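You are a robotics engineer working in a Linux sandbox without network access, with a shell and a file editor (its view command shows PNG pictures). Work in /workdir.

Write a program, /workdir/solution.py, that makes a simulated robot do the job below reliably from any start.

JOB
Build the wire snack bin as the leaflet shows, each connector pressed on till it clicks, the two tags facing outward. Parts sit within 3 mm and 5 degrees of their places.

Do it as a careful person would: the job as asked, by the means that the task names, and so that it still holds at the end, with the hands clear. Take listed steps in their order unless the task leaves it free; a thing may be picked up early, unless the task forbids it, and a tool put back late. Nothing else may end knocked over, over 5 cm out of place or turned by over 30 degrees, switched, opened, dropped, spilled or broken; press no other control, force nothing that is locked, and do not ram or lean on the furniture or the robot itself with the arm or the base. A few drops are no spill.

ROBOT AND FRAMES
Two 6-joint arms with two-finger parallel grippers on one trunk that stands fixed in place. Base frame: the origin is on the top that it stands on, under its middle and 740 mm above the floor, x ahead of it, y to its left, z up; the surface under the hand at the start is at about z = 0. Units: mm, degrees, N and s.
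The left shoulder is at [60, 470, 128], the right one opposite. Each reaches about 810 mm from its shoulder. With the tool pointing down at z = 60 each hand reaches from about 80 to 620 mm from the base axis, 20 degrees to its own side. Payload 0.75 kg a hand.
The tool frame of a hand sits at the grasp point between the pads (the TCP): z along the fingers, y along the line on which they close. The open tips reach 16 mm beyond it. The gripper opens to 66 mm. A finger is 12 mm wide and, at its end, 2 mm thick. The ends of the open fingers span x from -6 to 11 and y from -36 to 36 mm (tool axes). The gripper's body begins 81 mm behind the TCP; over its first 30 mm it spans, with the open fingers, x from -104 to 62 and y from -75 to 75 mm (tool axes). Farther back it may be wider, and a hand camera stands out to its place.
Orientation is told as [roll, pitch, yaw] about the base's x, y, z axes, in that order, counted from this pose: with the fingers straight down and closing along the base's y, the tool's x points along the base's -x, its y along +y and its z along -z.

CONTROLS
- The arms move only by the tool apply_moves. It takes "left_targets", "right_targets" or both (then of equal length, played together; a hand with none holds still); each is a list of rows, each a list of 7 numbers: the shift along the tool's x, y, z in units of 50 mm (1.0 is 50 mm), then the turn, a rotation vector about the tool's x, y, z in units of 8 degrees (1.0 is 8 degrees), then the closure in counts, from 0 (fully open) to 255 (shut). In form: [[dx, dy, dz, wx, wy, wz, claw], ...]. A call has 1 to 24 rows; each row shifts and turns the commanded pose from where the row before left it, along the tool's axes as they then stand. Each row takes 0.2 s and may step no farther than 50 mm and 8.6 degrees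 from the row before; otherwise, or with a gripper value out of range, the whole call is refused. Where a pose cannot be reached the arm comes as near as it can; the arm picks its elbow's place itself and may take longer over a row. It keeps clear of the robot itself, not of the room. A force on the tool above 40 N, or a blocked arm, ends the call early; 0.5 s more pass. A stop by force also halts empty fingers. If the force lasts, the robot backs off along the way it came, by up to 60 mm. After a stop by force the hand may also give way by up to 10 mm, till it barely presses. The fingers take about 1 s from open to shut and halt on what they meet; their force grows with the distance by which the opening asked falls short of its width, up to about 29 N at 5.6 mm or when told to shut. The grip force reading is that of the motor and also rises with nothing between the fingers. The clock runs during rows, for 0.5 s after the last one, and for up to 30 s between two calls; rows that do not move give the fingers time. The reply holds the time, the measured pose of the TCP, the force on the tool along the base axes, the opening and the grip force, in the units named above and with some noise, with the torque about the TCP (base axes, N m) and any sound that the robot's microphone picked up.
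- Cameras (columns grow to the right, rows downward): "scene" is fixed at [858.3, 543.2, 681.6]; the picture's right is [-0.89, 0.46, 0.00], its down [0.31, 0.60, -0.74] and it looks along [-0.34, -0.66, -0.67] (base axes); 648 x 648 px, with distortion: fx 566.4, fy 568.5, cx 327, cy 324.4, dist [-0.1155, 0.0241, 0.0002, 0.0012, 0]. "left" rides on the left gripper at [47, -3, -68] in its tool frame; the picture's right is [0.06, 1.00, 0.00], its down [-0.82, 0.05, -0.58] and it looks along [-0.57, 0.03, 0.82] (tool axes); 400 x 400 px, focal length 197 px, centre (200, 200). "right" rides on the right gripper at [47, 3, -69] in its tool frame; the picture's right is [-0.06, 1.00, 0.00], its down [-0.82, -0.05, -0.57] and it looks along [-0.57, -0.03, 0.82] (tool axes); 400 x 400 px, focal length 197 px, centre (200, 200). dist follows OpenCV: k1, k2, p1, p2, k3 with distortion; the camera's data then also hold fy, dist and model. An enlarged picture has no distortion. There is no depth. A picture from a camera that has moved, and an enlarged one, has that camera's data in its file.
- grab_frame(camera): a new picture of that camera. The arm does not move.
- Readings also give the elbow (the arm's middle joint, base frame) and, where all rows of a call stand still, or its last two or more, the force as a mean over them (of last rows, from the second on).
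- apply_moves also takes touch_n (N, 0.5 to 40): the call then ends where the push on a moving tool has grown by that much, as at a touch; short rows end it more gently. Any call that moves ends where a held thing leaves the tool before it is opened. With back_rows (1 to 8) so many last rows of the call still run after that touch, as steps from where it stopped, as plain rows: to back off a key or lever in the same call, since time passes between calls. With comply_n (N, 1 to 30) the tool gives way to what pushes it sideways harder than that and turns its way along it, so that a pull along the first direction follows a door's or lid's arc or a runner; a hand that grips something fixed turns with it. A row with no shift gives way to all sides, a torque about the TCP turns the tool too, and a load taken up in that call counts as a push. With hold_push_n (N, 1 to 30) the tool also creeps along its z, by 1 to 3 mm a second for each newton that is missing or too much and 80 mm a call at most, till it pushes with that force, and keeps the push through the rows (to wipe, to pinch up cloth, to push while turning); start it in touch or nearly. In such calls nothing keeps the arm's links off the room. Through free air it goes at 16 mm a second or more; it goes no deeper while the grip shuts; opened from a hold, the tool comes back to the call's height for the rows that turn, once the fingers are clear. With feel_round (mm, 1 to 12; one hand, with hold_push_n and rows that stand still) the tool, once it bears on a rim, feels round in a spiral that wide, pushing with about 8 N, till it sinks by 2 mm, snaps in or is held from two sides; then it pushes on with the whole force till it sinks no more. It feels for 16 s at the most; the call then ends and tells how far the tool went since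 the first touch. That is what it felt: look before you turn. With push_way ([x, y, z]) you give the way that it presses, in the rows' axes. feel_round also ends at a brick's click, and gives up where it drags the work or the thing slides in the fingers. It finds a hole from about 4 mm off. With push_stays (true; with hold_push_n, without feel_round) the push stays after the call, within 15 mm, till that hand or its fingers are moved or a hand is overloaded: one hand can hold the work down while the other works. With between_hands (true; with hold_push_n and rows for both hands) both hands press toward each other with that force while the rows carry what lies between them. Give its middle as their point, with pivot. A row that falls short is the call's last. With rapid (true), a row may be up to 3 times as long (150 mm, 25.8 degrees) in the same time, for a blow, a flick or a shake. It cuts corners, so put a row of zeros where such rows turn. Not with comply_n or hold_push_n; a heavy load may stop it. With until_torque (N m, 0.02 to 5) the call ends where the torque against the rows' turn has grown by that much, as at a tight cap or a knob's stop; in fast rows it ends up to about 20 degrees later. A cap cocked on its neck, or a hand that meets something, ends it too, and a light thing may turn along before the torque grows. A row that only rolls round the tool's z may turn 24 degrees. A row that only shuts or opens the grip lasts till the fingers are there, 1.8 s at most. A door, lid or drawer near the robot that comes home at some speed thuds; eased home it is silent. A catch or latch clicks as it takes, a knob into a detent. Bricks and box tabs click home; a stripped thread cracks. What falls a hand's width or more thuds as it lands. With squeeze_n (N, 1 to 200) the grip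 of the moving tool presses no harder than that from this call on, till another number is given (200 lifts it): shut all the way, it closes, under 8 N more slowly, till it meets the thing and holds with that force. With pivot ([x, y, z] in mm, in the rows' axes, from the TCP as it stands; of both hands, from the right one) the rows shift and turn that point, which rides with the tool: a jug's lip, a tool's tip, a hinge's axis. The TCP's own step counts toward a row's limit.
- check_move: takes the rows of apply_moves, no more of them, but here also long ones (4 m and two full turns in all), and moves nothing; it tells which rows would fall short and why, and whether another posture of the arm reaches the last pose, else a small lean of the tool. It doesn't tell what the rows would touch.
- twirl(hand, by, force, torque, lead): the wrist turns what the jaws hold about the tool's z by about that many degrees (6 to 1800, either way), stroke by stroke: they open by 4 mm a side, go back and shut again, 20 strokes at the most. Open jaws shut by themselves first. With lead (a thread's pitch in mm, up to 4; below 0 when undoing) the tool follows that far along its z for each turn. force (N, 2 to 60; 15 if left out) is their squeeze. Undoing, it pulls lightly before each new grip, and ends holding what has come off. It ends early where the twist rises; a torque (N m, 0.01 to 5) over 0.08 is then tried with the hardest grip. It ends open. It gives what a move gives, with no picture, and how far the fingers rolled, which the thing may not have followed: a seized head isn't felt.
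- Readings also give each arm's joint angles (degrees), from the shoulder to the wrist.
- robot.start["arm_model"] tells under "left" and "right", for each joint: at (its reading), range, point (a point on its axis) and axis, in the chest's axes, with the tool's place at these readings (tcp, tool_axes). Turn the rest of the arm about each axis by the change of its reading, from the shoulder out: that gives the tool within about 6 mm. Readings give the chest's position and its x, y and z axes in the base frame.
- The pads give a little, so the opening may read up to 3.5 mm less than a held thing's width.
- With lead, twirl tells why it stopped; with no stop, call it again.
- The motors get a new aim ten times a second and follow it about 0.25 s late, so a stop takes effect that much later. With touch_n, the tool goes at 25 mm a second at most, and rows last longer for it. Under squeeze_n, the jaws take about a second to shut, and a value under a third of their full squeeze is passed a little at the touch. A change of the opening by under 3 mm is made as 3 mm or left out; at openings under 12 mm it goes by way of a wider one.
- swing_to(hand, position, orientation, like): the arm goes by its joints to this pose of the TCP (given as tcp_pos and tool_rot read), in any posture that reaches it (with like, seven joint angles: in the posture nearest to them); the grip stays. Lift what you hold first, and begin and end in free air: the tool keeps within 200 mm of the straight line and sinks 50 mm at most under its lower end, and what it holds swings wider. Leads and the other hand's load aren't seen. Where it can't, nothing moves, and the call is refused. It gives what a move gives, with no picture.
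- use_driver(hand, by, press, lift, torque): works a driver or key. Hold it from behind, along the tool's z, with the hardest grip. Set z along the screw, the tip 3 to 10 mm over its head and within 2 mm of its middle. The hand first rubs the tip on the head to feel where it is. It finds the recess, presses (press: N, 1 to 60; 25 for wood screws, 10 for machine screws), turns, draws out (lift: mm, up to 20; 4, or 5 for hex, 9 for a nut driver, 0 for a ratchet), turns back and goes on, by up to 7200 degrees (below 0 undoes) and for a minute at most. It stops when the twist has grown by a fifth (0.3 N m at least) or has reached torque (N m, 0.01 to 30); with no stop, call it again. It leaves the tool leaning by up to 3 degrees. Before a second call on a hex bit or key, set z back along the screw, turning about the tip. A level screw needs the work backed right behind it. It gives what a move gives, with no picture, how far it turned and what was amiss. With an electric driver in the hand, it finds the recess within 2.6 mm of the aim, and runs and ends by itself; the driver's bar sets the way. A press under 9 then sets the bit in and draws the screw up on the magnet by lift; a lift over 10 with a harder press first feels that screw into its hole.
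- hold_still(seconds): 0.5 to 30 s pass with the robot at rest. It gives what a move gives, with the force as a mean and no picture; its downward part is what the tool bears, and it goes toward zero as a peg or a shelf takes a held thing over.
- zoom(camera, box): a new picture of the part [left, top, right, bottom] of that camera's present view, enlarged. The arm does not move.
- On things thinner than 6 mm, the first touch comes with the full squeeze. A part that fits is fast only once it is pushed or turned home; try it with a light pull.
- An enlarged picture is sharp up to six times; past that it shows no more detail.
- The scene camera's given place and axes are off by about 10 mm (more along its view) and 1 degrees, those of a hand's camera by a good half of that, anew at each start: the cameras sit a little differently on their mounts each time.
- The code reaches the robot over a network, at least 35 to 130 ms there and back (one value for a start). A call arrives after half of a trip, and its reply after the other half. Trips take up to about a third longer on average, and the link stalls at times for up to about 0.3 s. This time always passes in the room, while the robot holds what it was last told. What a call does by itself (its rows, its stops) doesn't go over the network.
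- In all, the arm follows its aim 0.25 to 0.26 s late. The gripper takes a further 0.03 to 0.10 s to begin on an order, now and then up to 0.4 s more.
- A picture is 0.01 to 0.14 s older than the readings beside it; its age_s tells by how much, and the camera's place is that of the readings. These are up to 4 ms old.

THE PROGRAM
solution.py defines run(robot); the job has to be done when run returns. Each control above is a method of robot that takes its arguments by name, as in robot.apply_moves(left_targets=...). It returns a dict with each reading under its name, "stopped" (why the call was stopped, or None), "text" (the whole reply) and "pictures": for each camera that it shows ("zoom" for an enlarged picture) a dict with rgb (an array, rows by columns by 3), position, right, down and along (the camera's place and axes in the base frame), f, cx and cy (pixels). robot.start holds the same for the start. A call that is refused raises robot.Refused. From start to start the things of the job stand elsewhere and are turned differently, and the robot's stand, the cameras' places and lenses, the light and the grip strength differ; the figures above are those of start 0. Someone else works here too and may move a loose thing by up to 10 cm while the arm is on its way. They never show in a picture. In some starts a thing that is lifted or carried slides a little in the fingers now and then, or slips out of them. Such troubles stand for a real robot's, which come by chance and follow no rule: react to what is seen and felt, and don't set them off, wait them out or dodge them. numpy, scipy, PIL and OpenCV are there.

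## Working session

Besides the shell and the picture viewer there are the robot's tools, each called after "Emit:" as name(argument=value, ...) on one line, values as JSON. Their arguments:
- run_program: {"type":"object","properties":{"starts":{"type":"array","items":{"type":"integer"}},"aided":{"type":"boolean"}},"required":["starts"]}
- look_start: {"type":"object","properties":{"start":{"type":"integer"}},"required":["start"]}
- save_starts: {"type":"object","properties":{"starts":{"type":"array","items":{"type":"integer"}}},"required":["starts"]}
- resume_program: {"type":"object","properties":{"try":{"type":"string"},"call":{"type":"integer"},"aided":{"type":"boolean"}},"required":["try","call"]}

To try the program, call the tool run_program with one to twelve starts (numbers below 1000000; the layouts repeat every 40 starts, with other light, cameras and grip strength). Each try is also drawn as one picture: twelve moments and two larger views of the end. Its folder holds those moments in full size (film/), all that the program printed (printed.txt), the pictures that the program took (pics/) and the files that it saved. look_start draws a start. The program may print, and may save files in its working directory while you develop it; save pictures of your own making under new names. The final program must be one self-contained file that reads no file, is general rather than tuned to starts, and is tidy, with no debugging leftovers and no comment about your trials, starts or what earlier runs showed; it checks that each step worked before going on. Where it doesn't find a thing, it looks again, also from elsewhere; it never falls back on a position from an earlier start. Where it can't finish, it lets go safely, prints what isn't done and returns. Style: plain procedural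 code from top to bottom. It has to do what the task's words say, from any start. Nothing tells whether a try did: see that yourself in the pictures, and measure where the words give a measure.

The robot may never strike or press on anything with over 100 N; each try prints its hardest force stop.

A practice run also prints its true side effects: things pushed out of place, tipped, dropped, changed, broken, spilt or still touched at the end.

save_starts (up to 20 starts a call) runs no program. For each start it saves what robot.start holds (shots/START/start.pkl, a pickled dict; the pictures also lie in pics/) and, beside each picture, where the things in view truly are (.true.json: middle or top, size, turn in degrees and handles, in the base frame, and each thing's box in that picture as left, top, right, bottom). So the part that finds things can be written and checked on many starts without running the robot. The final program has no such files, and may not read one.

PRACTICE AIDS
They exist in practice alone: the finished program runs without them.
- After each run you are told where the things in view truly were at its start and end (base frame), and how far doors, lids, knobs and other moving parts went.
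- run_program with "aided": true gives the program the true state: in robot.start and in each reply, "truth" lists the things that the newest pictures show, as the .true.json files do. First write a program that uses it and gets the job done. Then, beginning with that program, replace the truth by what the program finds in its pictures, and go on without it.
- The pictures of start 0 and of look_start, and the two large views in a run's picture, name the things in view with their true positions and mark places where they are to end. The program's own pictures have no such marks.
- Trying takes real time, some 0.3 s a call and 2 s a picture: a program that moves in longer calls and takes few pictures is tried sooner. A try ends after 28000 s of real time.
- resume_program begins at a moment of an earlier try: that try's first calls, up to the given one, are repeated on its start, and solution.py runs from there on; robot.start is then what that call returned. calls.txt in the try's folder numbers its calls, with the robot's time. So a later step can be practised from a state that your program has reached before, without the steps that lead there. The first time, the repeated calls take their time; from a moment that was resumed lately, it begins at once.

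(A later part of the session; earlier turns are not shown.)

```bash
cd /workdir; cat src/e_path.py src/f_find.py src/g_survey.py
```

```text
# ------------------------------------------------------------------ ways through the air


def other_arm(room, arm):
    return room.arms["left" if arm.side == "right" else "right"]


def bulk(arm):
    """The hand and what it holds, as balls in the tool frame."""
    if arm.held is None:
        return hand_balls(max(arm.width, arm.opening))
    return np.vstack([hand_balls(arm.width), moved_balls(arm.grip, arm.held.shape.balls)])


def clearance(room, arm, q, hand, leave_out=(), with_other_arm=True):
    """The least gap between the arm, at each of the joint angles q, and everything else."""
    balls = arm_balls(arm.side, q, hand)
    gap = gaps(solids_of(others(room, arm.held, *leave_out)), balls)
    if with_other_arm:
        other = other_arm(room, arm)
        theirs = arm_balls(other.side, other.q, hand_balls(other.width))
        between = (cdist(balls.reshape(-1, 4)[:, :3], theirs[:, :3]) - theirs[:, 3]).min(axis=1)
        gap = np.minimum(gap, between.reshape(gap.shape) - balls[..., 3])
    return gap.min(axis=-1)


def lifted(room, side, q):
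    """q itself and postures above it or nearer to the shoulder, to be passed on the way."""
    T = forward(side, q)
    inward = unit((SHOULDER[side] - T[:3, 3]) * [1, 1, 0])
    steps = [up * EZ + back * inward for up, back in ((50, 0), (40, 60), (130, 0), (130, 80))]
    options = np.vstack([joints_for(side, pose(p=steps) @ T, q), q + np.outer([15, 32], [0, -1, 0.3, 0, 0, 0])])
    return [q] + list(options[np.isfinite(posture_cost(options))])


def spare_room(room, arm, route, hand):
    """By how much the route keeps the distance that is asked of it, and its least gap."""
    path = [route[0]]
    for a, b in zip(route, route[1:]):
        path += list(np.linspace(a, b, 2 + int(np.abs(b - a) @ [10, 10, 8, 4, 4, 2.5] / 14))[1:])
    path = np.array(path)
    gap = clearance(room, arm, path, hand)
    gone = np.r_[0, np.cumsum(length(np.diff(forward(arm.side, path)[:, :3, 3], axis=0)))]
    asked = np.minimum(np.minimum(gap[0] + 0.2 * gone, gap[-1] + 0.2 * (gone[-1] - gone)) - 3, room.margin)
    return (gap - asked).min(), gap.min() - min(gap[0], gap[-1], 12)


def travel(room, arm, goal, opening=0.0):
    """Takes the arm to the joint angles `goal`, clear of everything; it arrives with the fingers that far open."""
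    arm.opening = min(arm.opening, opening)
    hand, start = bulk(arm), arm.q
    if np.isnan(goal).any() or clearance(room, arm, goal, hand) < -1.5:
        raise Setback(f"there is no room for the {arm.side} arm")
    routes = [[start, a, b, goal] for a in lifted(room, arm.side, start) for b in lifted(room, arm.side, goal)]
    routes.sort(key=lambda route: (np.abs(np.diff(route, axis=0)) @ [1, 1, 1, 0.2, 0.2, 0.1]).sum())
    for _ in range(120):
        route = routes[room.chance.integers(len(routes))][:4]
        share = room.chance.uniform(0.1, 0.9, 6)
        detour = route[1] + share * (route[2] - route[1]) + room.chance.normal(0, [12, 12, 12, 25, 20, 30])
        routes.append([start, route[1], np.clip(detour, JOINT_LOW, JOINT_HIGH), route[-1 if len(route) < 4 else 2], goal])
    best = (-10.0, None)
    for route in routes:
        spare, least = spare_room(room, arm, route, hand)
        if spare > best[0] and least > -3.5:
            best = (spare, route)
        if best[0] >= 0:
            break
    if best[1] is None:
        raise Setback(f"there is no free way for the {arm.side} arm")
    route = [q for q, before in zip(best[1][1:], best[1]) if np.abs(q - before).max() > 1e-6]
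    log("travel", arm.side, len(route), "spare", best[0], "goal", goal, brief(forward(arm.side, goal)))
    follow(room, arm, route, keep=0)
    if arm.opening < opening:
        set_fingers(room, arm, opening)


def camera_at(point, heading, slant, roll, distance):
    """A camera that looks at the point from that distance, `slant` from straight down."""
    R = about(2, heading) @ about(1, -np.asarray(slant)) @ np.array([-EY, -EX, -EZ]).T @ about(2, roll)
    return pose(R @ about(0, -12), point - R[..., 2] * np.asarray(distance)[..., None])


def viewpoints(room, arm, point, near, far, count=900):
    """Joint angles, in free air, from which the hand's camera has the point in sight."""
    heading, slant, roll, distance = room.chance.uniform([-90, 10, -130, near], [90, 65, 130, far], (count, 4)).T
    eyes = camera_at(point, bearing(point - SHOULDER[arm.side]) + heading, slant, roll, distance)
    q = joints_for(arm.side, eyes @ inverse(arm.mount))
    q = q[posture_cost(q) < 1.5][:250]
    return q[clearance(room, arm, q, hand_balls(FULL_OPENING)) > room.margin + 5] if len(q) else q


def park(room, arm):
    """Takes the arm to its own side, from where its camera sees the middle of the table."""
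    place = np.array([350, -500 * SIGN[arm.side], 290])
    goal = joints_for(arm.side, tool_pose(place, 68 * SIGN[arm.side], 40))
    if np.abs(arm.q - goal).max() > 4:
        travel(room, arm, goal, FULL_OPENING)

# ------------------------------------------------------------------ finding the things

BIG = ("floor", "rack", "board", "leaflet")
TAG_STANCES = ([shift(z=z) @ spin(0, side) for z in (5.5, 14.5) for side in (-90, 90)] + [shift(z=30), shift(z=36)]
               + [shift(z=12) @ spin(0, -90 + lean) for lean in (-16, 16)])
CONNECTOR_STANCES = np.array([shift(z=10), shift(z=19)]
                             + [shift(z=16.5) @ spin(2, a) @ spin(0, 22) for a in range(0, 360, 45)])


def things_of(room, kind):
    return [thing for thing in room.things if thing.kind == kind]


def outlooks(room, middle, half):
    """Views of a part of the table: first from the scene camera, then from the hands."""
    yield look(room, "scene", middle, half)
    for arm in sorted(room.arms.values(), key=lambda arm: length(middle - SHOULDER[arm.side])):
        options = viewpoints(room, arm, middle, min(half + 100, 350), min(half + 220, 500))
        for q in options[:2] if arm.held is None else ():
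            park(room, other_arm(room, arm))
            travel(room, arm, q, FULL_OPENING)
            yield look(room, arm.side, middle, half)


def search(room, view, thing, turns, middle, half, heights=(0,), doubt=RESTING):
    """Tries a big thing at its likeliest places in a view and leaves it at the best; gives how well it fits."""
    marks = marks_of(room, thing)
    if len(marks) > 300:
        marks = marks[(marks[:, RADIUS] != 1) & ((marks[:, RADIUS] == 0) | (marks[:, 2] > 70) | (marks[:, 2] < 3))]
    stances = [shift(z=z) @ spin(2, turned) for turned in turns for z in heights]
    tried = []
    taken = solids_of([other for other in others(room, thing) if other.base is None and other.kind in BIG])
    for rank, T in enumerate(sweep(view, marks[::1 + len(marks) // 200], stances, middle, half, 2.5, 5)):
        move_thing(room, thing, T)
        shown, share = fit(room, [view], [thing], [doubt], (5, 3, 1.5))[0]
        has_room = gaps(taken, np.r_[T[:2, 3], 40, 0]) > 39
        tried.append((has_room * shown * share ** 2 * (1 - 0.04 * rank), share * min(shown / 40, 1), thing.pose))
    log("search", thing.kind, view.camera, [(round(n), s, brief(T)[[0, 1, 2, 5]]) for n, s, T in tried[:3]])
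    _, share, T = max(tried, key=lambda each: each[0])
    move_thing(room, thing, T)
    return share


def find_big(room, thing, turns, middle, half, enough, **how):
    for view in outlooks(room, middle, max(half) + 60):
        if search(room, view, thing, turns, middle, half, **how) > enough:
            return view
    raise Setback(f"the {thing.kind} is not to be seen")


def lower_onto(room, thing, eye):
    """One picture leaves the distance open: the thing goes along the line of sight till it rests on something."""
    sight = thing.pose[:3, 3] - eye
    poses = pose(p=np.outer(np.arange(2, 45, 0.5) - thing.pose[2, 3], sight / sight[2])) @ thing.pose
    supports = solids_of(things_of(room, "board") + things_of(room, "rack"))
    supports = [column[supports[0][:, 2, 3] < BOARD_TOP] for column in supports]
    thing.pose = poses[np.argmax(gaps(supports, moved_balls(poses, thing.shape.balls)).min(axis=1) > -0.7)]


def fit_connector(room, views, connector, doubt, anchor=None):
    """Fits first its rims, then the turn of its slots."""
    fit(room, views, [connector], [(*doubt[:5], 0.1)], (6, 3, 1.5), anchor)
    connector.pose = best_pose(room, views, connector, connector.pose @ spin(2, np.arange(-45, 45, 2.0)))
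    return fit(room, views, [connector], [(*doubt[:5], 3)], (1.5, 1), anchor)[0]


def is_grey(view, connector):
    """Whether the top is plain grey all over."""
    face = carry(connector.pose, [(x, y, 10) for x in (-8, 0, 8) for y in (-8, 0, 8)])
    colours = sample(view.rgb, project(view, face)[0][None])[0] / view.white
    shade = np.sort(colours.mean(axis=1))
    return 0.15 < shade[4] < 0.95 and shade[7] < 1.3 * shade[2] and np.median(np.ptp(colours, axis=1)) < 0.3 * shade[4]


def find_connectors(room, view, middle, half):
    """Adds the loose connectors that a view shows and that are not known yet."""
    marks = SHAPES["connector"].marks
    rims = marks[(marks[:, FACE_A] != marks[:, FACE_B]).any(axis=1)]
    for T in sweep(view, rims, CONNECTOR_STANCES, middle, half, 1.6, 24):
        known = others(room, *things_of(room, "board"), *things_of(room, "rack"), *things_of(room, "tag"))
        if len(things_of(room, "connector")) < 6 and gaps(solids_of(known), np.r_[T[:2, 3], 19, 0]) > 8:
            connector = new_thing("connector", T)
            if is_grey(view, connector):
                shown, share = fit_connector(room, [view], connector, (5, 5, 1.5, 5, 5))
                lower_onto(room, connector, view.pose[:3, 3])
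                log("connector?", shown, share, brief(connector.pose))
                if shown > 35 and share > 0.62:
                    room.things.append(connector)


def body_and_ink(view, word, scale):
    """Where a picture shows the tag, and how much like lettering it looks there."""
    if (word, "ink") not in view.maps:
        coloured, kernel = (tint(view, word) > 0.5).astype(np.uint8), np.ones((int(3.5 * scale) | 1,) * 2, np.uint8)
        body = cv2.morphologyEx(coloured, cv2.MORPH_CLOSE, kernel, iterations=3)
        shade = view.logs.mean(axis=2)
        strokes = cv2.morphologyEx(shade, cv2.MORPH_CLOSE, kernel) - cv2.morphologyEx(shade, cv2.MORPH_OPEN, kernel)
        ink = cv2.blur(np.clip((strokes - 0.06) / 0.1, 0, 1) * cv2.erode(body, kernel), kernel.shape)
        view.maps[word, "ink"] = body, ink
    return view.maps[word, "ink"]


def tag_scores(room, views, tag, poses):
    """How well the tag's outline and lettering, at each of the poses, agree with the views."""
    boxes = tag.shape.solids + [LETTERING]
    solids = [(poses[:, None] @ np.array([box.pose for box in boxes])).reshape(-1, 4, 4),
              np.tile([box.half for box in boxes], (len(poses), 1)), np.zeros(4 * len(poses), bool)]
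    total = np.zeros(len(poses))
    for view in views:
        middle, scale = project(view, np.median(poses[:, :3, 3], axis=0))
        pixels = middle + scale * np.stack(np.meshgrid(*[np.linspace(-39, 39, 32)] * 2), axis=-1)
        body, ink = body_and_ink(view, tag.word, scale)
        body, ink = sample(body, pixels).ravel() > 0, sample(ink, pixels).ravel()
        eye, rays = view.pose[:3, 3], rays_through(view, pixels.reshape(-1, 2))
        free = np.where(body, np.inf, free_sight(eye, rays, solids_of(others(room, tag), opaque_only=True), view.robot))
        own = depths(solids, eye, rays).reshape(len(poses), 4, -1)
        hit = own[:, :3].min(axis=1) < free
        letters = hit & body & (own[:, 3] < own[:, :3].min(axis=1))
        total += ((hit & body).sum(1) + 1 + letters @ (2 * ink - 0.8)) / ((hit | body).sum(1) + 1)
    return total / len(views)


def patches(view, word):
    """Pixels in the middle of the patches that have the tag's colour and about its size, largest first."""
    _, _, stats, _ = cv2.connectedComponentsWithStats((tint(view, word) > 0.5).astype(np.uint8))
    middles = stats[1:, :2] + stats[1:, 2:4] / 2
    spots = spot_at(view, middles, 20)
    areas = stats[1:, 4] / project(view, spots)[1] ** 2
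    fitting = (areas > 200) & (areas < 3200) & (np.abs(spots - WORK_MIDDLE)[:, :2] < WORK_HALF + 40).all(axis=1)
    return middles[fitting][np.argsort(-areas[fitting])]


def place_tag(room, views, tag, pixel, anchor=None):
    """Works out how the tag stands or lies whose middle the first view shows at that pixel."""
    poses = spin(2, np.arange(0, 360, 12.0))[:, None] @ np.array(TAG_STANCES)
    poses = poses.reshape(-1, 4, 4)
    poses[:, :3, 3] = spot_at(views[0], pixel, poses[:, 2, 3])
    scores, tried = tag_scores(room, views, tag, poses), []
    for _ in range(7):
        tag.pose = poses[np.argmax(scores)]
        scores[apart(tag.pose, poses)[1] < 30] = -1
        fit(room, views, [tag], [(8, 8, 8, 6, 6, 6)], (6, 3, 1.5), anchor)
        if len(views) == 1:
            lower_onto(room, tag, views[0].pose[:3, 3])
        tried.append((tag_scores(room, views, tag, tag.pose[None])[0], tag.pose))
    log("tag?", tag.word, [(s, brief(T)) for s, T in sorted(tried, key=lambda pair: -pair[0])[:3]])
    score, tag.pose = max(tried, key=lambda pair: pair[0])
    return score


def find_tag(room, view, word):
    """Adds the tag, if the view shows it."""
    for pixel in patches(view, word)[:3]:
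        spot, tag = spot_at(view, pixel, 20), new_thing("tag", np.eye(4), word)
        close = look(room, view.camera, spot, 60)
        if place_tag(room, [close], tag, project(close, spot)[0]) > 0.66:
            room.things.append(tag)
            return

# ------------------------------------------------------------------ taking stock and calibrating


def add_thing(room, kind, T=np.eye(4), base=None):
    room.things.append(new_thing(kind, T, base=base))
    return room.things[-1]


def level_scene(room, view, things):
    """Corrects the scene camera's height and tilt by things that stand on the table."""
    if view.camera == "scene":
        view.doubt = np.array([12, 12, 16, 1, 1, 1])
        fit(room, [view], things, [RESTING] * len(things), (5, 3, 1.5))
        room.scene_pose = view.pose


def survey(room):
    """Clears the view and finds the floor, the rack of grids, the leaflet and the board."""
    for arm in room.arms.values():
        resync(room, arm)
        place = np.r_[arm.tool[:2, 3], 340]
        raised = joints_for(arm.side, tool_pose(place, bearing(place - SHOULDER[arm.side]), 35), arm.q)
        follow(room, arm, [np.r_[raised[:5], arm.q[5]]] if np.isfinite(raised).all() else [], keep=0)
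        park(room, arm)
    room.floor = add_thing(room, "floor")
    view = find_big(room, room.floor, np.arange(0, 180, 2), WORK_MIDDLE, WORK_HALF, 0.8, doubt=(30, 30, 30, 2, 2, 8))
    room.floor.pose = pose(about(2, bearing(room.floor.pose[:3, 0])),
                           spot_at(view, project(view, room.floor.pose[:3, 3])[0], 0))
    level_scene(room, view, [room.floor])
    room.rack = add_thing(room, "rack")
    for slot in RACK_SLOTS:
        add_thing(room, "grid", slot, room.rack)
    view = find_big(room, room.rack, np.arange(-90, 90, 2), WORK_MIDDLE, WORK_HALF, 0.7)
    level_scene(room, view, [room.floor, room.rack])
    find_big(room, add_thing(room, "leaflet"), np.arange(-45, 45), np.array([280, 30, 100]), (160, 400), 0.5,
             doubt=(15, 15, 2, 0.3, 2, 5))
    find_big(room, add_thing(room, "board"), np.arange(0, 360, 2), WORK_MIDDLE, WORK_HALF, 0.2)


def solve_calibration(room, sightings, first_floor):
    """Finds the joints' offsets, the cameras' mounts and the floor's place that explain all sightings of it."""
    feet = np.c_[FEET, np.zeros(len(FEET))]
    doubt = np.array([20, 20, 1.5] + [1.5, 1.5, 1.5, 3, 3, 3, 5, 5, 5, 0.5, 0.5, 0.5] * 2)

    def unpack(x):
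        return (shift(x[0], x[1]) @ first_floor @ spin(2, x[2]),
                {side: (own[:6], room.arms[side].told_mount @ nudge(own[6:] * TO_RADIANS))
                 for side, own in zip(SIDES, x[3:].reshape(2, 12))})

    def errors(x):
        floor, arms = unpack(x)
        listed = [0.8 * x / doubt]
        for side, reading, seen in sightings:
            expected = carry(inverse(forward(side, reading + arms[side][0]) @ arms[side][1]) @ floor, feet)
            listed.append(((unit(expected) - unit(carry(seen, feet))) * length(expected)[:, None]).ravel())
        return np.concatenate(listed)

    solution = least_squares(errors, room.calibration, loss="soft_l1", f_scale=1.5, x_scale=doubt, ftol=1e-5)
    room.calibration = solution.x
    floor, arms = unpack(solution.x)
    for side, arm in room.arms.items():
        arm.q = arm.q - arm.offset + arms[side][0]
        arm.offset, arm.mount = arms[side]
        arm.tool = forward(side, arm.q)
    change = floor @ inverse(room.floor.pose)
    room.scene_pose = change @ room.scene_pose
    for thing in room.things:
        thing.pose = change @ thing.pose
    return np.sqrt((solution.fun[len(doubt):].reshape(len(sightings), -1) ** 2).mean(axis=1))


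def calibrate(room):
    """Each hand's camera looks at the floor from postures as unlike each other as may be."""
    sightings, floor, first_floor = [], room.floor, room.floor.pose
    for arm in room.arms.values():
        options = viewpoints(room, arm, floor.pose[:3, 3], 200, 430, 3000)
        visited, seen_before = [], len(sightings)
        while len(sightings) < seen_before + 9:
            if len(visited) == min(15, len(options)):
                raise Setback(f"the {arm.side} hand's camera does not find the floor")
            novelty = cdist(options * [2, 1.5, 1.5, 1, 1, 0.6], np.array(visited or [arm.q]) * [2, 1.5, 1.5, 1, 1, 0.6])
            visited.append(options[np.argmax(novelty.min(axis=1)) if visited else np.argmin(novelty)])
            travel(room, arm, visited[-1], FULL_OPENING)
            known = floor.pose
            view = look(room, arm.side, known[:3, 3], 190)
            share = search(room, view, floor, bearing(known[:3, 0]) + np.arange(-8, 9, 2), known[:3, 3], (55, 55),
                           heights=(-16, -8, 0, 8, 16), doubt=(30, 30, 30, 5, 5, 8))
            seen, floor.pose = inverse(view.taken_at) @ floor.pose, known
            if share > 0.88:
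                sightings.append((arm.side, arm.q - arm.offset, seen))
                misfit = solve_calibration(room, sightings, first_floor)
                log("calibration", arm.side, misfit * 10, brief(floor.pose))
        park(room, arm)
    log("calibrated", room.calibration)


def find_small_things(room):
    """Looks for the connectors and tags that are not known, first round the board, then all over."""
    areas = [(things_of(room, "board")[0].pose[:3, 3], 210)]
    areas += [(WORK_MIDDLE + y * EY, 240) for y in (0, -380, 380)]
    views = [(outlooks(room, middle, half), middle, half) for middle, half in areas]
    for _, (outlook, middle, half) in itertools.product(range(3), views):
        words = [word for word in TAG_SEATS if all(tag.word != word for tag in things_of(room, "tag"))]
        if not words and len(things_of(room, "connector")) == 6:
            return
        view = next(outlook, None)
        if view is not None and len(things_of(room, "connector")) < 6:
            find_connectors(room, view, middle, (half, half))
        for word in words if view is not None else ():
            find_tag(room, view, word)


def new_room(robot):
    start = robot.start
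    room = SimpleNamespace(robot=robot, arms={side: new_arm(start, side) for side in SIDES}, lenses=start["pictures"],
                           scene_pose=camera_pose(start["pictures"]["scene"]), white={}, calibration=np.zeros(27),
                           things=[], grasps={}, floor=None, rack=None, clicks=0, margin=45.0, unrest=0.0,
                           chance=np.random.default_rng(0))
    take_in(room, start)
    return room
```

```bash
cd /workdir; cat src/h_plan.py src/i_act.py
```

```text
# ------------------------------------------------------------------ choosing grasps
# A part gets to its seat by a chain of holds (an arm and a grasp). From one hold to the next it is
# handed over in the air or put down on the table.

LIFT, HOVER, BACK_OFF = 34.0, 22.0, 45.0
PAD = 6.5  # from the TCP to the middle of the pads
DROP = {"grid": 0.0, "connector": 6.0, "tag": 3.0}  # how far above its seat a part is let go


def grasp(R, point, depth, opening, width, cost=0.0):
    """Both ways round of the pinch that has the tool's point (0, 0, depth) at `point` of the part."""
    return [(pose(R @ about(2, flip), point) @ shift(z=-depth), opening, width, cost) for flip in (0, 180)]


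def grid_grasps():
    """Pinches of a frame wire. A hand that leans out of the grid's plane puts a fingertip through a cell."""
    stances = [(x, tilt, 0) for x in (-30, 0, 30) for tilt in range(-60, 61, 15)]
    stances += [(tilt / 17, tilt, lean) for tilt in (-24, 0, 24) for lean in (-28, -15, 15, 28)]
    return [way for edge in (0, 90, 180, 270) for x, tilt, lean in stances
            for way in grasp(about(1, edge) @ about(0, lean) @ about(1, tilt) @ TOOL_DOWN, about(1, edge) @ (x, 0, 56),
                             PAD, 22, 2.9, abs(x) / 120 + (tilt / 90) ** 2 + abs(lean) * (30 + abs(tilt)) / 1000)]


def connector_grasps():
    return [way for corner in (45, 135, 225, 315) for aside in (-12, 0, 12) for tilt in (0, 15, 28, 40, 50, 58)
            for way in grasp(about(2, corner + aside) @ about(1, -tilt) @ TOOL_DOWN, (0, 0, 3), 10, 48, 34.8,
                             abs(aside) / 40 + (tilt / 60) ** 4)[:1 + (tilt > 35)]]


def tag_grasps():
    """Across the bar's thickness; across the width, at the bar or in the middle; across the length."""
    ways = [way for x in (-12, 0, 12) for tilt in range(-75, 76, 15)
            for way in grasp(about(1, tilt) @ TOOL_DOWN, (x, 0, 15.5), 10, 24, 10, abs(x) / 60 + (tilt / 110) ** 2)]
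    for lean in range(-30, 136, 15):
        R = about(0, lean) @ about(2, 90) @ TOOL_DOWN
        y = 3.5 - 6 * abs(R[2, 2]) if lean > 20 else 0
        ways += grasp(R, (0, y, 10.5 + 6 * abs(R[1, 2])), 16, 56, 43, 0.4)
        ways += grasp(R, (0, y, 0), 16, 56, 43, 0.3) if lean > 40 else []
    for swing in range(-45, 46, 15):
        ways += grasp(about(2, swing) @ about(0, -90), (0, 3.5 - 6 * abs(math.sin(math.radians(swing))), 0), 16, 54, 41, 0.5)
    return ways


def meeting_costs(grasps):
    """For each grasp of the left hand and each of the right: the cost of handing over, and where to meet."""
    y, yaw, lean, roll = every((-60, 0, 60), (70, 90, 110, 250, 270, 290), (-25, 0, 25), range(0, 360, 30))
    meetings = pose(about(2, yaw) @ about(0, lean) @ about(1, roll), np.c_[np.full(len(y), 430), y, np.full(len(y), 290)])
    tools = meetings[:, None] @ grasps.pose
    left, right = (np.maximum(posture_cost(joints_for(side, tools)), posture_cost(joints_for(side, tools @ shift(z=-BACK_OFF))))
                   + np.where((tools[..., 2, 2] < 0.1) & (SIGN[side] * tools[..., 1, 2] > 0), 0, np.inf) for side in SIDES)
    best = np.array([np.argmin(column[:, None] + right, axis=0) for column in left.T])
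    cost = left[best, np.arange(len(best))[:, None]] + right[best, np.arange(len(best))]
    hands = moved_balls(grasps.pose, grasps.hand)[:, ::2]
    for own, row in zip(hands, cost):
        theirs = hands[np.isfinite(row)]
        gap = (cdist(theirs.reshape(-1, 4)[:, :3], own[:, :3]) - own[:, 3]).min(axis=1).reshape(theirs.shape[:2]) - theirs[..., 3]
        row[np.isfinite(row)] += crowding(gap.min(axis=1, initial=99) / 5)
    return cost, meetings[best]


def grasps_for(room, kind):
    """The grasps of a kind of part; the palms are made bigger to keep their distance."""
    if kind not in room.grasps:
        listed = {"grid": grid_grasps, "connector": connector_grasps, "tag": tag_grasps}[kind]()
        poses, openings, widths, costs = map(np.array, zip(*listed))
        hands = np.array([hand_balls(opening) for opening in openings])
        hands[:, -len(PALM):, 3] += 5
        own = solids_of([new_thing(kind, shift(1000, 0, 1000))])
        free = gaps(own, moved_balls(shift(1000, 0, 1000) @ poses, hands[:, -len(PALM):])).min(axis=1) > 0
        grasps = SimpleNamespace(pose=poses[free], opening=openings[free], width=widths[free], cost=costs[free], hand=hands[free])
        grasps.swap, grasps.meeting = meeting_costs(grasps) if kind != "connector" else (np.full((free.sum(),) * 2, np.inf), None)
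        room.grasps[kind] = grasps
    return room.grasps[kind]


def crowding(gap):
    """The cost of working with so small a gap."""
    return np.where(gap > 0.8, 2 * np.maximum(1 - gap / 7, 0) ** 2, np.inf)


def ways_at(tools, rise):
    """The tool's poses at a part, lifted from there and backed off from there."""
    return np.stack([tools, shift(z=rise) @ tools, tools @ shift(z=-BACK_OFF)])


def reach_costs(side, tools, rise):
    q = joints_for(side, ways_at(tools, rise))
    cost = posture_cost(q)
    return np.where(np.abs(q - q[0]).max(axis=(0, -1)) < 45, 0.7 * cost[0] + 0.3 * cost.max(axis=0), np.inf)


def rests_for(room, thing):
    """Poses on free parts of the table at which a connector or a tag may be put down."""
    if thing.kind == "grid":
        return np.zeros((0, 4, 4))
    step, turns, lying = (30, (0, 30, 60), shift(z=10)) if thing.kind == "connector" else \
        (45, range(0, 360, 30), shift(z=5.5) @ spin(0, -90))
    x, y = every(range(290, 590, step), range(-240, 480, step))
    spots = np.c_[x, y, np.full(len(x), 70), np.zeros(len(x))]
    flat = solids_of(others(room, thing))
    spots = spots[(gaps(flat, spots * [1, 1, 0, 0] + [0, 0, 8, 0], 60, False) > 42) & (gaps(flat, spots, 60, False) > 42)]
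    return (pose(p=spots[:, :3] * [1, 1, 0])[:, None] @ spin(2, np.array(turns)) @ lying).reshape(-1, 4, 4)


def cheapest_chain(cost, swap, sources, sinks):
    """The nodes of the cheapest chain, and its cost. The first nodes are the holds, the others the places."""
    count = len(swap)
    places, holds = np.nonzero(np.isfinite(cost))
    left, right = np.nonzero(np.isfinite(swap))
    graph = coo_matrix((np.r_[cost[places, holds] + 0.8, swap[left, right] + 1.5],
                        (np.r_[places + 2 * count, left], np.r_[holds, right + count])), shape=(len(cost) + 2 * count,) * 2)
    totals, before, _ = dijkstra(graph.tocsr(), False, sources, return_predecessors=True, min_only=True)
    nodes = [sinks[np.argmin(totals[sinks])]]
    while before[nodes[0]] >= 0:
        nodes.insert(0, before[nodes[0]])
    return nodes, totals[nodes[-1]]


def plan(room, thing, seat):
    """The next step on the cheapest way of bringing the thing to its seat."""
    grasps, holder = grasps_for(room, thing.kind), holder_of(room, thing)
    arms, count, poses = list(room.arms.values()), len(grasps.pose), grasps.pose.copy()
    picks = np.zeros((0, 4, 4)) if holder else thing.pose[None]
    seats = shift(z=DROP[thing.kind]) @ room.floor.pose @ seat @ thing.shape.alike
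    sources = 2 * count + np.arange(len(picks))
    if holder:
        far, wide = apart(poses, inverse(holder.grip))
        poses[np.argmin(far + wide)] = inverse(holder.grip)
        sources = [np.argmin(far + wide) + count * (holder is arms[1])]
    for rests in (np.zeros((0, 4, 4)), None):
        places = np.concatenate([picks, seats, rests_for(room, thing) if rests is None else rests])
        rises = np.where((np.arange(len(places)) - len(picks)) // len(seats) == 0, HOVER - DROP[thing.kind], LIFT)
        tools = places[:, None] @ poses
        cost = np.array([np.hstack([reach_costs(side, row, rise) + grasps.cost for side in SIDES]) for row, rise in zip(tools, rises)])
        cost += room.chance.uniform(0, room.unrest, cost.shape)
        swap, checked = grasps.swap + room.chance.uniform(0, room.unrest, grasps.swap.shape), set()
        while True:
            nodes, total = cheapest_chain(cost, swap, sources, 2 * count + len(picks) + np.arange(len(seats)))
            unchecked = {(max(pair) - 2 * count, min(pair) // count) for pair in zip(nodes, nodes[1:]) if max(pair) >= 2 * count} - checked
            if not unchecked:
                break
            checked |= unchecked
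            for place, a in unchecked:
                row = cost[place, a * count:(a + 1) * count]
                fair = np.isfinite(row)
                q = joints_for(SIDES[a], ways_at(tools[place, fair], rises[place]))
                row[fair] += crowding(clearance(room, arms[a], q, grasps.hand[fair], [thing], False).min(axis=0))
        if total < (4.5 if holder is None else 3.0):
            break
    log("plan", thing.kind, "cost", total, "checked", len(checked), "of", len(places),
        [(SIDES[n // count], int(n % count), brief(poses[n % count])) if n < 2 * count else brief(places[n - 2 * count]) for n in nodes])
    if not np.isfinite(total):
        raise Setback(f"no grasp brings the {thing.kind} to its place")
    step, *later = [SimpleNamespace(arm=arms[node // count], tool=poses[node % count], total=total,
                                    opening=grasps.opening[node % count], width=grasps.width[node % count])
                    for node in nodes if node < 2 * count]
    if holder is None:
        step.action = "pick"
    elif nodes[1] < 2 * count:
        step.action, step.place = "hand over", grasps.meeting[min(nodes[:2]), max(nodes[:2]) - count]
        step.next = later[0]
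    elif nodes[1] < 2 * count + len(seats):
        step.action, step.place = "fit", seat @ thing.shape.alike[nodes[1] - 2 * count]
    else:
        step.action, step.place = "put down", places[nodes[1] - 2 * count]
    return step


def holder_of(room, thing):
    return next((arm for arm in room.arms.values() if arm.held is thing), None)


def press_options(room, connector_pose):
    """Cost, arm and tool pose of the best way to press on a connector's top with the tips of the shut fingers."""
    heading, tilt, flip = every(range(0, 360, 10), range(6, 61, 6), (0, 180))
    tips = np.c_[np.where(flip, -6, 6), np.zeros(len(flip)), np.full(len(flip), 16)]
    tools = tool_pose(carry(connector_pose, (0, 0, 10)), heading, tilt) @ spin(2, flip) @ pose(p=-tips)
    options = []
    for arm in room.arms.values():
        cost = reach_costs(arm.side, tools, LIFT) + (tilt / 50) ** 2 + room.chance.uniform(0, room.unrest, len(tilt))
        best = np.argsort(cost)[:min(np.isfinite(cost).sum(), 30)]
        if len(best):
            gap = clearance(room, arm, joints_for(arm.side, shift(z=12) @ tools[best]), hand_balls(0), (), False)
            options += zip(cost[best] + crowding(gap - 6), itertools.repeat(arm), tools[best], tips[best])
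    return min(options, key=lambda option: option[0], default=(np.inf,) * 4)

# ------------------------------------------------------------------ looking closely

HELD = {"grid": (6, 1, 6, 2, 6, 2), "connector": (2, 2, 2, 0.7, 0.7, 0.05), "tag": (4, 4, 4, 5, 5, 5)}
AT_REST = {"grid": (2, 2, 1, 2, 1, 1), "connector": (6, 6, 3, 3, 3, 3), "tag": (5, 5, 5, 4, 4, 4)}
SPAN = {"grid": 100, "connector": 55, "tag": 60}  # how much of the surroundings a close look takes in
ENOUGH = {"grid": 0.7, "connector": 0.5, "tag": 0.4}  # the share of a part's marks that has to fit


def views_of(room, arm, middle, half):
    """Pictures of a spot: from this hand, the scene camera and the other hand, as far as they face it."""
    return [look(room, camera, middle, half) for camera in (arm.side, "scene", other_arm(room, arm).side)
            if unit(carry(inverse(eye_of(room, camera)), middle))[2] > 0.72]


def confirm(thing, shown, share):
    log("  seen", thing.kind, shown, share, brief(thing.pose), true_of(thing))
    if shown < 15 or share < ENOUGH.get(thing.kind, 0.7):
        raise Setback(f"the {thing.kind} is not where it should be")


def inspect(room, thing):
    """A close, slanting look at a connector or a tag tells how it is turned."""
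    middle = thing.pose[:3, 3]
    arm = min(room.arms.values(), key=lambda arm: length(middle - SHOULDER[arm.side]))
    park(room, other_arm(room, arm))
    options = viewpoints(room, arm, middle, 140, 240)
    if len(options):
        sights = carry(forward(arm.side, options), arm.mount[:3, 3]) - middle
        hidden = depths(solids_of(others(room, thing), opaque_only=True), middle, unit(sights), -8).min(axis=0) < 140
        cost = 3 * hidden + 4 * np.abs(unit(sights)[:, 2] - 0.55) + np.abs(options - arm.q).max(axis=1) / 100
        travel(room, arm, options[np.argmin(cost)], FULL_OPENING)
    views = [look(room, camera, middle, 55) for camera in (arm.side, "scene")]
    if thing.kind == "connector":
        locate(room, views, thing, (6, 6, 4, 6, 6, 0.1))
        confirm(thing, *fit_connector(room, views, thing, (6, 6, 4, 6, 6), arm.side))
    else:
        pixels = patches(views[0], thing.word)
        if not len(pixels) or place_tag(room, views, thing, pixels[0], arm.side) < 0.66:
            raise Setback("the tag is not where it should be")


def ways_to_slide(arm):
    """How a held part may have moved: between the pads, and a grid also round the wire that they pinch."""
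    pads = arm.tool @ shift(z=PAD)
    x, z, swung = every(np.arange(-12, 13, 2), np.arange(-8, 9, 2), np.arange(-30, 31, 2.5))
    ways = [pose(about(1, swung), np.c_[x, 0 * x, z])]
    if arm.held.kind == "grid":
        wire = arm.grip[:3, 2 * np.argmin(np.abs(carry(inverse(arm.grip), PAD * EZ)[::2]))]
        ways.append(pose(Rotation.from_rotvec(np.outer(np.arange(-25, 25, 0.5), wire), degrees=True).as_matrix()))
    return [pads @ way @ inverse(pads) for way in ways]


def gauge(room, arm, views, also=()):
    """Measures how the part lies in the fingers, and where the things in `also` stand."""
    thing = arm.held
    doubts = [HELD[thing.kind]] + [RESTING] * len(also)
    for each in also:
        confirm(each, *locate(room, views, each))
    results = fit(room, views, [thing, *also], doubts, (5, 2.5, 1.2), views[0].camera)
    if results[0][1] < ENOUGH[thing.kind] + 0.15:
        first, thing.pose = thing.pose, arm.tool @ arm.grip
        for _ in range(2):
            for slides in ways_to_slide(arm):
                thing.pose = best_pose(room, views, thing, slides @ thing.pose)
        again = fit(room, views, [thing, *also], doubts, (3, 1.2), views[0].camera)
        log("  slid?", results[0], again[0], brief(inverse(first) @ thing.pose))
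        if again[0][1] > results[0][1]:
            results = again
        else:
            thing.pose = first
    confirm(thing, *results[0])
    log("  grip change", step_of(inverse(arm.grip) @ inverse(arm.tool) @ thing.pose) / TO_RADIANS, [step_of(inverse(v.taken_at) @ v.pose) / TO_RADIANS for v in views])
    arm.grip = inverse(arm.tool) @ thing.pose


# ------------------------------------------------------------------ handling the parts


def close_in(room, arm, T):
    """The last stretch to a grasp, along the fingers."""
    way = T[:3, 2]
    glide(room, arm, T @ shift(z=-24))
    settle(room, arm, T @ shift(z=-16), way, across=1.2, along=4)
    if ease_to(room, arm, T, way, step=6) > 3:
        raise Setback(f"the {arm.side} hand meets something")
    settle(room, arm, T, way, across=1.0, along=1.5, tries=4)


def shut_on(room, thing, step, T):
    arm = step.arm
    set_fingers(room, arm, 0)
    log("  shut", arm.width, "for", step.width, miss(arm, T, ORIGIN))
    if not -2.5 < arm.width - step.width < 2.5:
        raise Setback(f"the fingers do not have the {thing.kind} as they should")
    x, _, z = (inverse(arm.tool) @ T)[:3, 3]
    arm.held, arm.grip, thing.base = thing, shift(x, 0, z) @ inverse(step.tool), None


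def let_go(room, arm, opening):
    relax(room, arm)
    arm.held = None
    set_fingers(room, arm, opening)
    glide(room, arm, arm.tool @ shift(z=-18))
    glide(room, arm, arm.tool @ shift(z=18 - BACK_OFF))


def pick_up(room, thing, step):
    arm = step.arm
    park(room, other_arm(room, arm))
    travel(room, arm, joints_for(arm.side, thing.pose @ step.tool @ shift(z=-BACK_OFF)), step.opening)
    views = views_of(room, arm, thing.pose[:3, 3], SPAN[thing.kind])
    if thing.base is room.rack:
        confirm(room.rack, *locate(room, views, room.rack))
        confirm(thing, *fit(room, views, [thing, room.rack], [AT_REST["grid"], RESTING], (2, 1.2), arm.side)[0])
    else:
        confirm(thing, *locate(room, views, thing, AT_REST[thing.kind]))
    T = thing.pose @ step.tool
    close_in(room, arm, T)
    shut_on(room, thing, step, T)
    if ease_to(room, arm, shift(z=LIFT) @ arm.tool, EZ, step=12, near=3, limit=14) > 8:
        raise Setback(f"the {thing.kind} does not come free")


def hand_over(room, thing, step):
    giver = holder_of(room, thing)
    taker = other_arm(room, giver)
    park(room, taker)
    travel(room, giver, joints_for(giver.side, step.place @ inverse(giver.grip)))
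    gauge(room, giver, views_of(room, giver, thing.pose[:3, 3], SPAN[thing.kind]))
    travel(room, taker, joints_for(taker.side, thing.pose @ step.next.tool @ shift(z=-BACK_OFF)), step.next.opening)
    gauge(room, giver, views_of(room, taker, thing.pose[:3, 3], SPAN[thing.kind]))
    T = thing.pose @ step.next.tool
    close_in(room, taker, T)
    shut_on(room, thing, step.next, T)
    let_go(room, giver, step.opening)
    park(room, giver)


def put_down(room, thing, step):
    arm, T = step.arm, step.place @ inverse(step.arm.grip)
    park(room, other_arm(room, arm))
    travel(room, arm, joints_for(arm.side, shift(z=LIFT) @ T))
    gauge(room, arm, views_of(room, arm, thing.pose[:3, 3], SPAN[thing.kind]))
    T = step.place @ inverse(arm.grip)
    glide(room, arm, shift(z=12) @ T)
    ease_to(room, arm, shift(z=-0.5) @ T, -EZ, step=4, limit=4)
    let_go(room, arm, step.opening)


def roomy_approach(room, arm, T):
    """Joint angles a little above T, to the side that has the most room."""
    ways = np.vstack([about(2, np.arange(0, 360, 30)) @ (34, 0, 22), 40 * EZ])
    q = joints_for(arm.side, pose(p=np.array([0.3, 0.65, 1])[:, None, None] * ways) @ T, joints_for(arm.side, T))
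    cost = posture_cost(q).max(axis=0)
    fair = np.isfinite(cost)
    if not fair.any():
        raise Setback(f"the {arm.side} arm cannot reach that far")
    cost[fair] -= np.minimum(clearance(room, arm, q[:, fair], bulk(arm)), 24).sum(axis=0) / 6
    return q[-1, np.argmin(cost)]


def off_seat(room, thing, seat):
    """Shift (the floor's axes) and angle between a part and its seat."""
    far, wide = apart(room.floor.pose @ seat @ thing.shape.alike, thing.pose)
    return carry(inverse(room.floor.pose), thing.pose[:3, 3]) - seat[:3, 3], wide.min()


def fit_in(room, thing, step):
    """Lowers the part onto its seat. A tag comes from outside, so that its long leg leads it onto the wire."""
    arm, floor, drop = step.arm, room.floor, DROP[thing.kind]
    outside, inside = (5.0, 0.8) if thing.kind == "tag" else (0.0, 0.0)

    def tool_at(height, inward=0.0):
        return floor.pose @ shift(0, inward, height) @ step.place @ inverse(arm.grip)

    def check():
        middle = thing.pose[:3, 3] - 25 * EZ * (thing.kind == "grid")
        gauge(room, arm, views_of(room, arm, middle, SPAN[thing.kind] + 15), [floor])
        return carry(inverse(arm.tool), thing.pose[:3, 3] - 56 * EZ * (thing.kind == "grid"))

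    park(room, other_arm(room, arm))
    travel(room, arm, roomy_approach(room, arm, tool_at(HOVER, -outside)))
    lowest = check()
    for _ in range(3):
        glide(room, arm, tool_at(HOVER + 2, -outside))
        settle(room, arm, tool_at(HOVER, -outside), -EZ, lowest, across=1.0)
        lowest = check()
        settle(room, arm, tool_at(HOVER - 2, inside), -EZ, lowest)
        left = ease_to(room, arm, tool_at(drop - 1, inside), -EZ, lowest, step=2.5, limit=6)
        relax(room, arm)
        lowest = check()
        off, angle = off_seat(room, thing, step.place)
        log("  lowered", left, off, angle)
        if length(off[:2]) < 2.5 and off[2] < drop + 3 and angle < (2.5 if thing.kind == "grid" else 8):
            let_go(room, arm, step.opening)
            thing.pose, thing.base, thing.seat = floor.pose @ step.place, floor, step.place
            return
        ease_to(room, arm, shift(z=HOVER - off[2]) @ arm.tool, EZ, step=8, near=2)
    raise Setback(f"the {thing.kind} does not go onto its seat")


def check_seated(room, arm, thing, high=0.0):
    """Looks whether a part sits on its seat, or at most `high` above it."""
    views = views_of(room, arm, thing.pose[:3, 3], SPAN[thing.kind] + 15)
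    confirm(room.floor, *locate(room, views, room.floor))
    results = fit(room, views, [thing, room.floor], [(2, 2, 3, 2, 2, 2), RESTING], (4, 2, 1.2), arm.side)
    confirm(thing, *results[0])
    off, angle = off_seat(room, thing, thing.seat)
    log("  seated", off, angle)
    if length(off - np.clip(off[2], 0, high) * EZ) > 2.8 or angle > 4.5 + high:
        thing.base = None
        raise Setback(f"the {thing.kind} does not sit right")


def press_home(room, connector):
    """Presses on a connector with the tips of the shut fingers, harder and harder till it clicks."""
    cost, arm, T, tip = press_options(room, room.floor.pose @ connector.seat)
    if not np.isfinite(cost):
        raise Setback("no hand reaches the connector's top")
    tool = inverse(room.floor.pose) @ T
    park(room, other_arm(room, arm))
    travel(room, arm, joints_for(arm.side, shift(z=LIFT) @ T))
    check_seated(room, arm, connector, DROP["connector"] + 2)
    T, clicks = room.floor.pose @ tool, room.clicks
    glide(room, arm, shift(z=14) @ T)
    settle(room, arm, shift(z=10) @ T, -EZ, tip, across=1.0)
    ease_to(room, arm, shift(z=-4) @ T, -EZ, tip, step=3, limit=4)
    for force in (10, 14, 17, 20, 23, 26, 29, 31, 33, 35, 36):
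        if room.clicks == clicks and length(miss(arm, T, tip)[:2]) < 9:
            push(room, arm, T, -force * EZ)
            log("  push", force, arm.force, miss(arm, T, tip))
    connector.clicked = room.clicks > clicks
    relax(room, arm)
    glide(room, arm, shift(z=LIFT) @ arm.tool)
    if not connector.clicked:
        raise Setback("the connector does not click")
    check_seated(room, arm, connector)


def bring(room, thing, seat):
    """Takes a part to its seat, hold by hold."""
    actions = {"pick": pick_up, "hand over": hand_over, "put down": put_down, "fit": fit_in}
    for _ in range(8):
        if thing.kind != "grid" and holder_of(room, thing) is None:
            inspect(room, thing)
        step = plan(room, thing, seat)
        log("STEP", step.action, thing.kind, step.arm.side)
        actions[step.action](room, thing, step)
        if step.action == "fit":
            return check_seated(room, step.arm, thing, DROP["connector"] + 2 if thing.kind == "connector" else 0)
    raise Setback(f"the {thing.kind} does not get to its seat")
```

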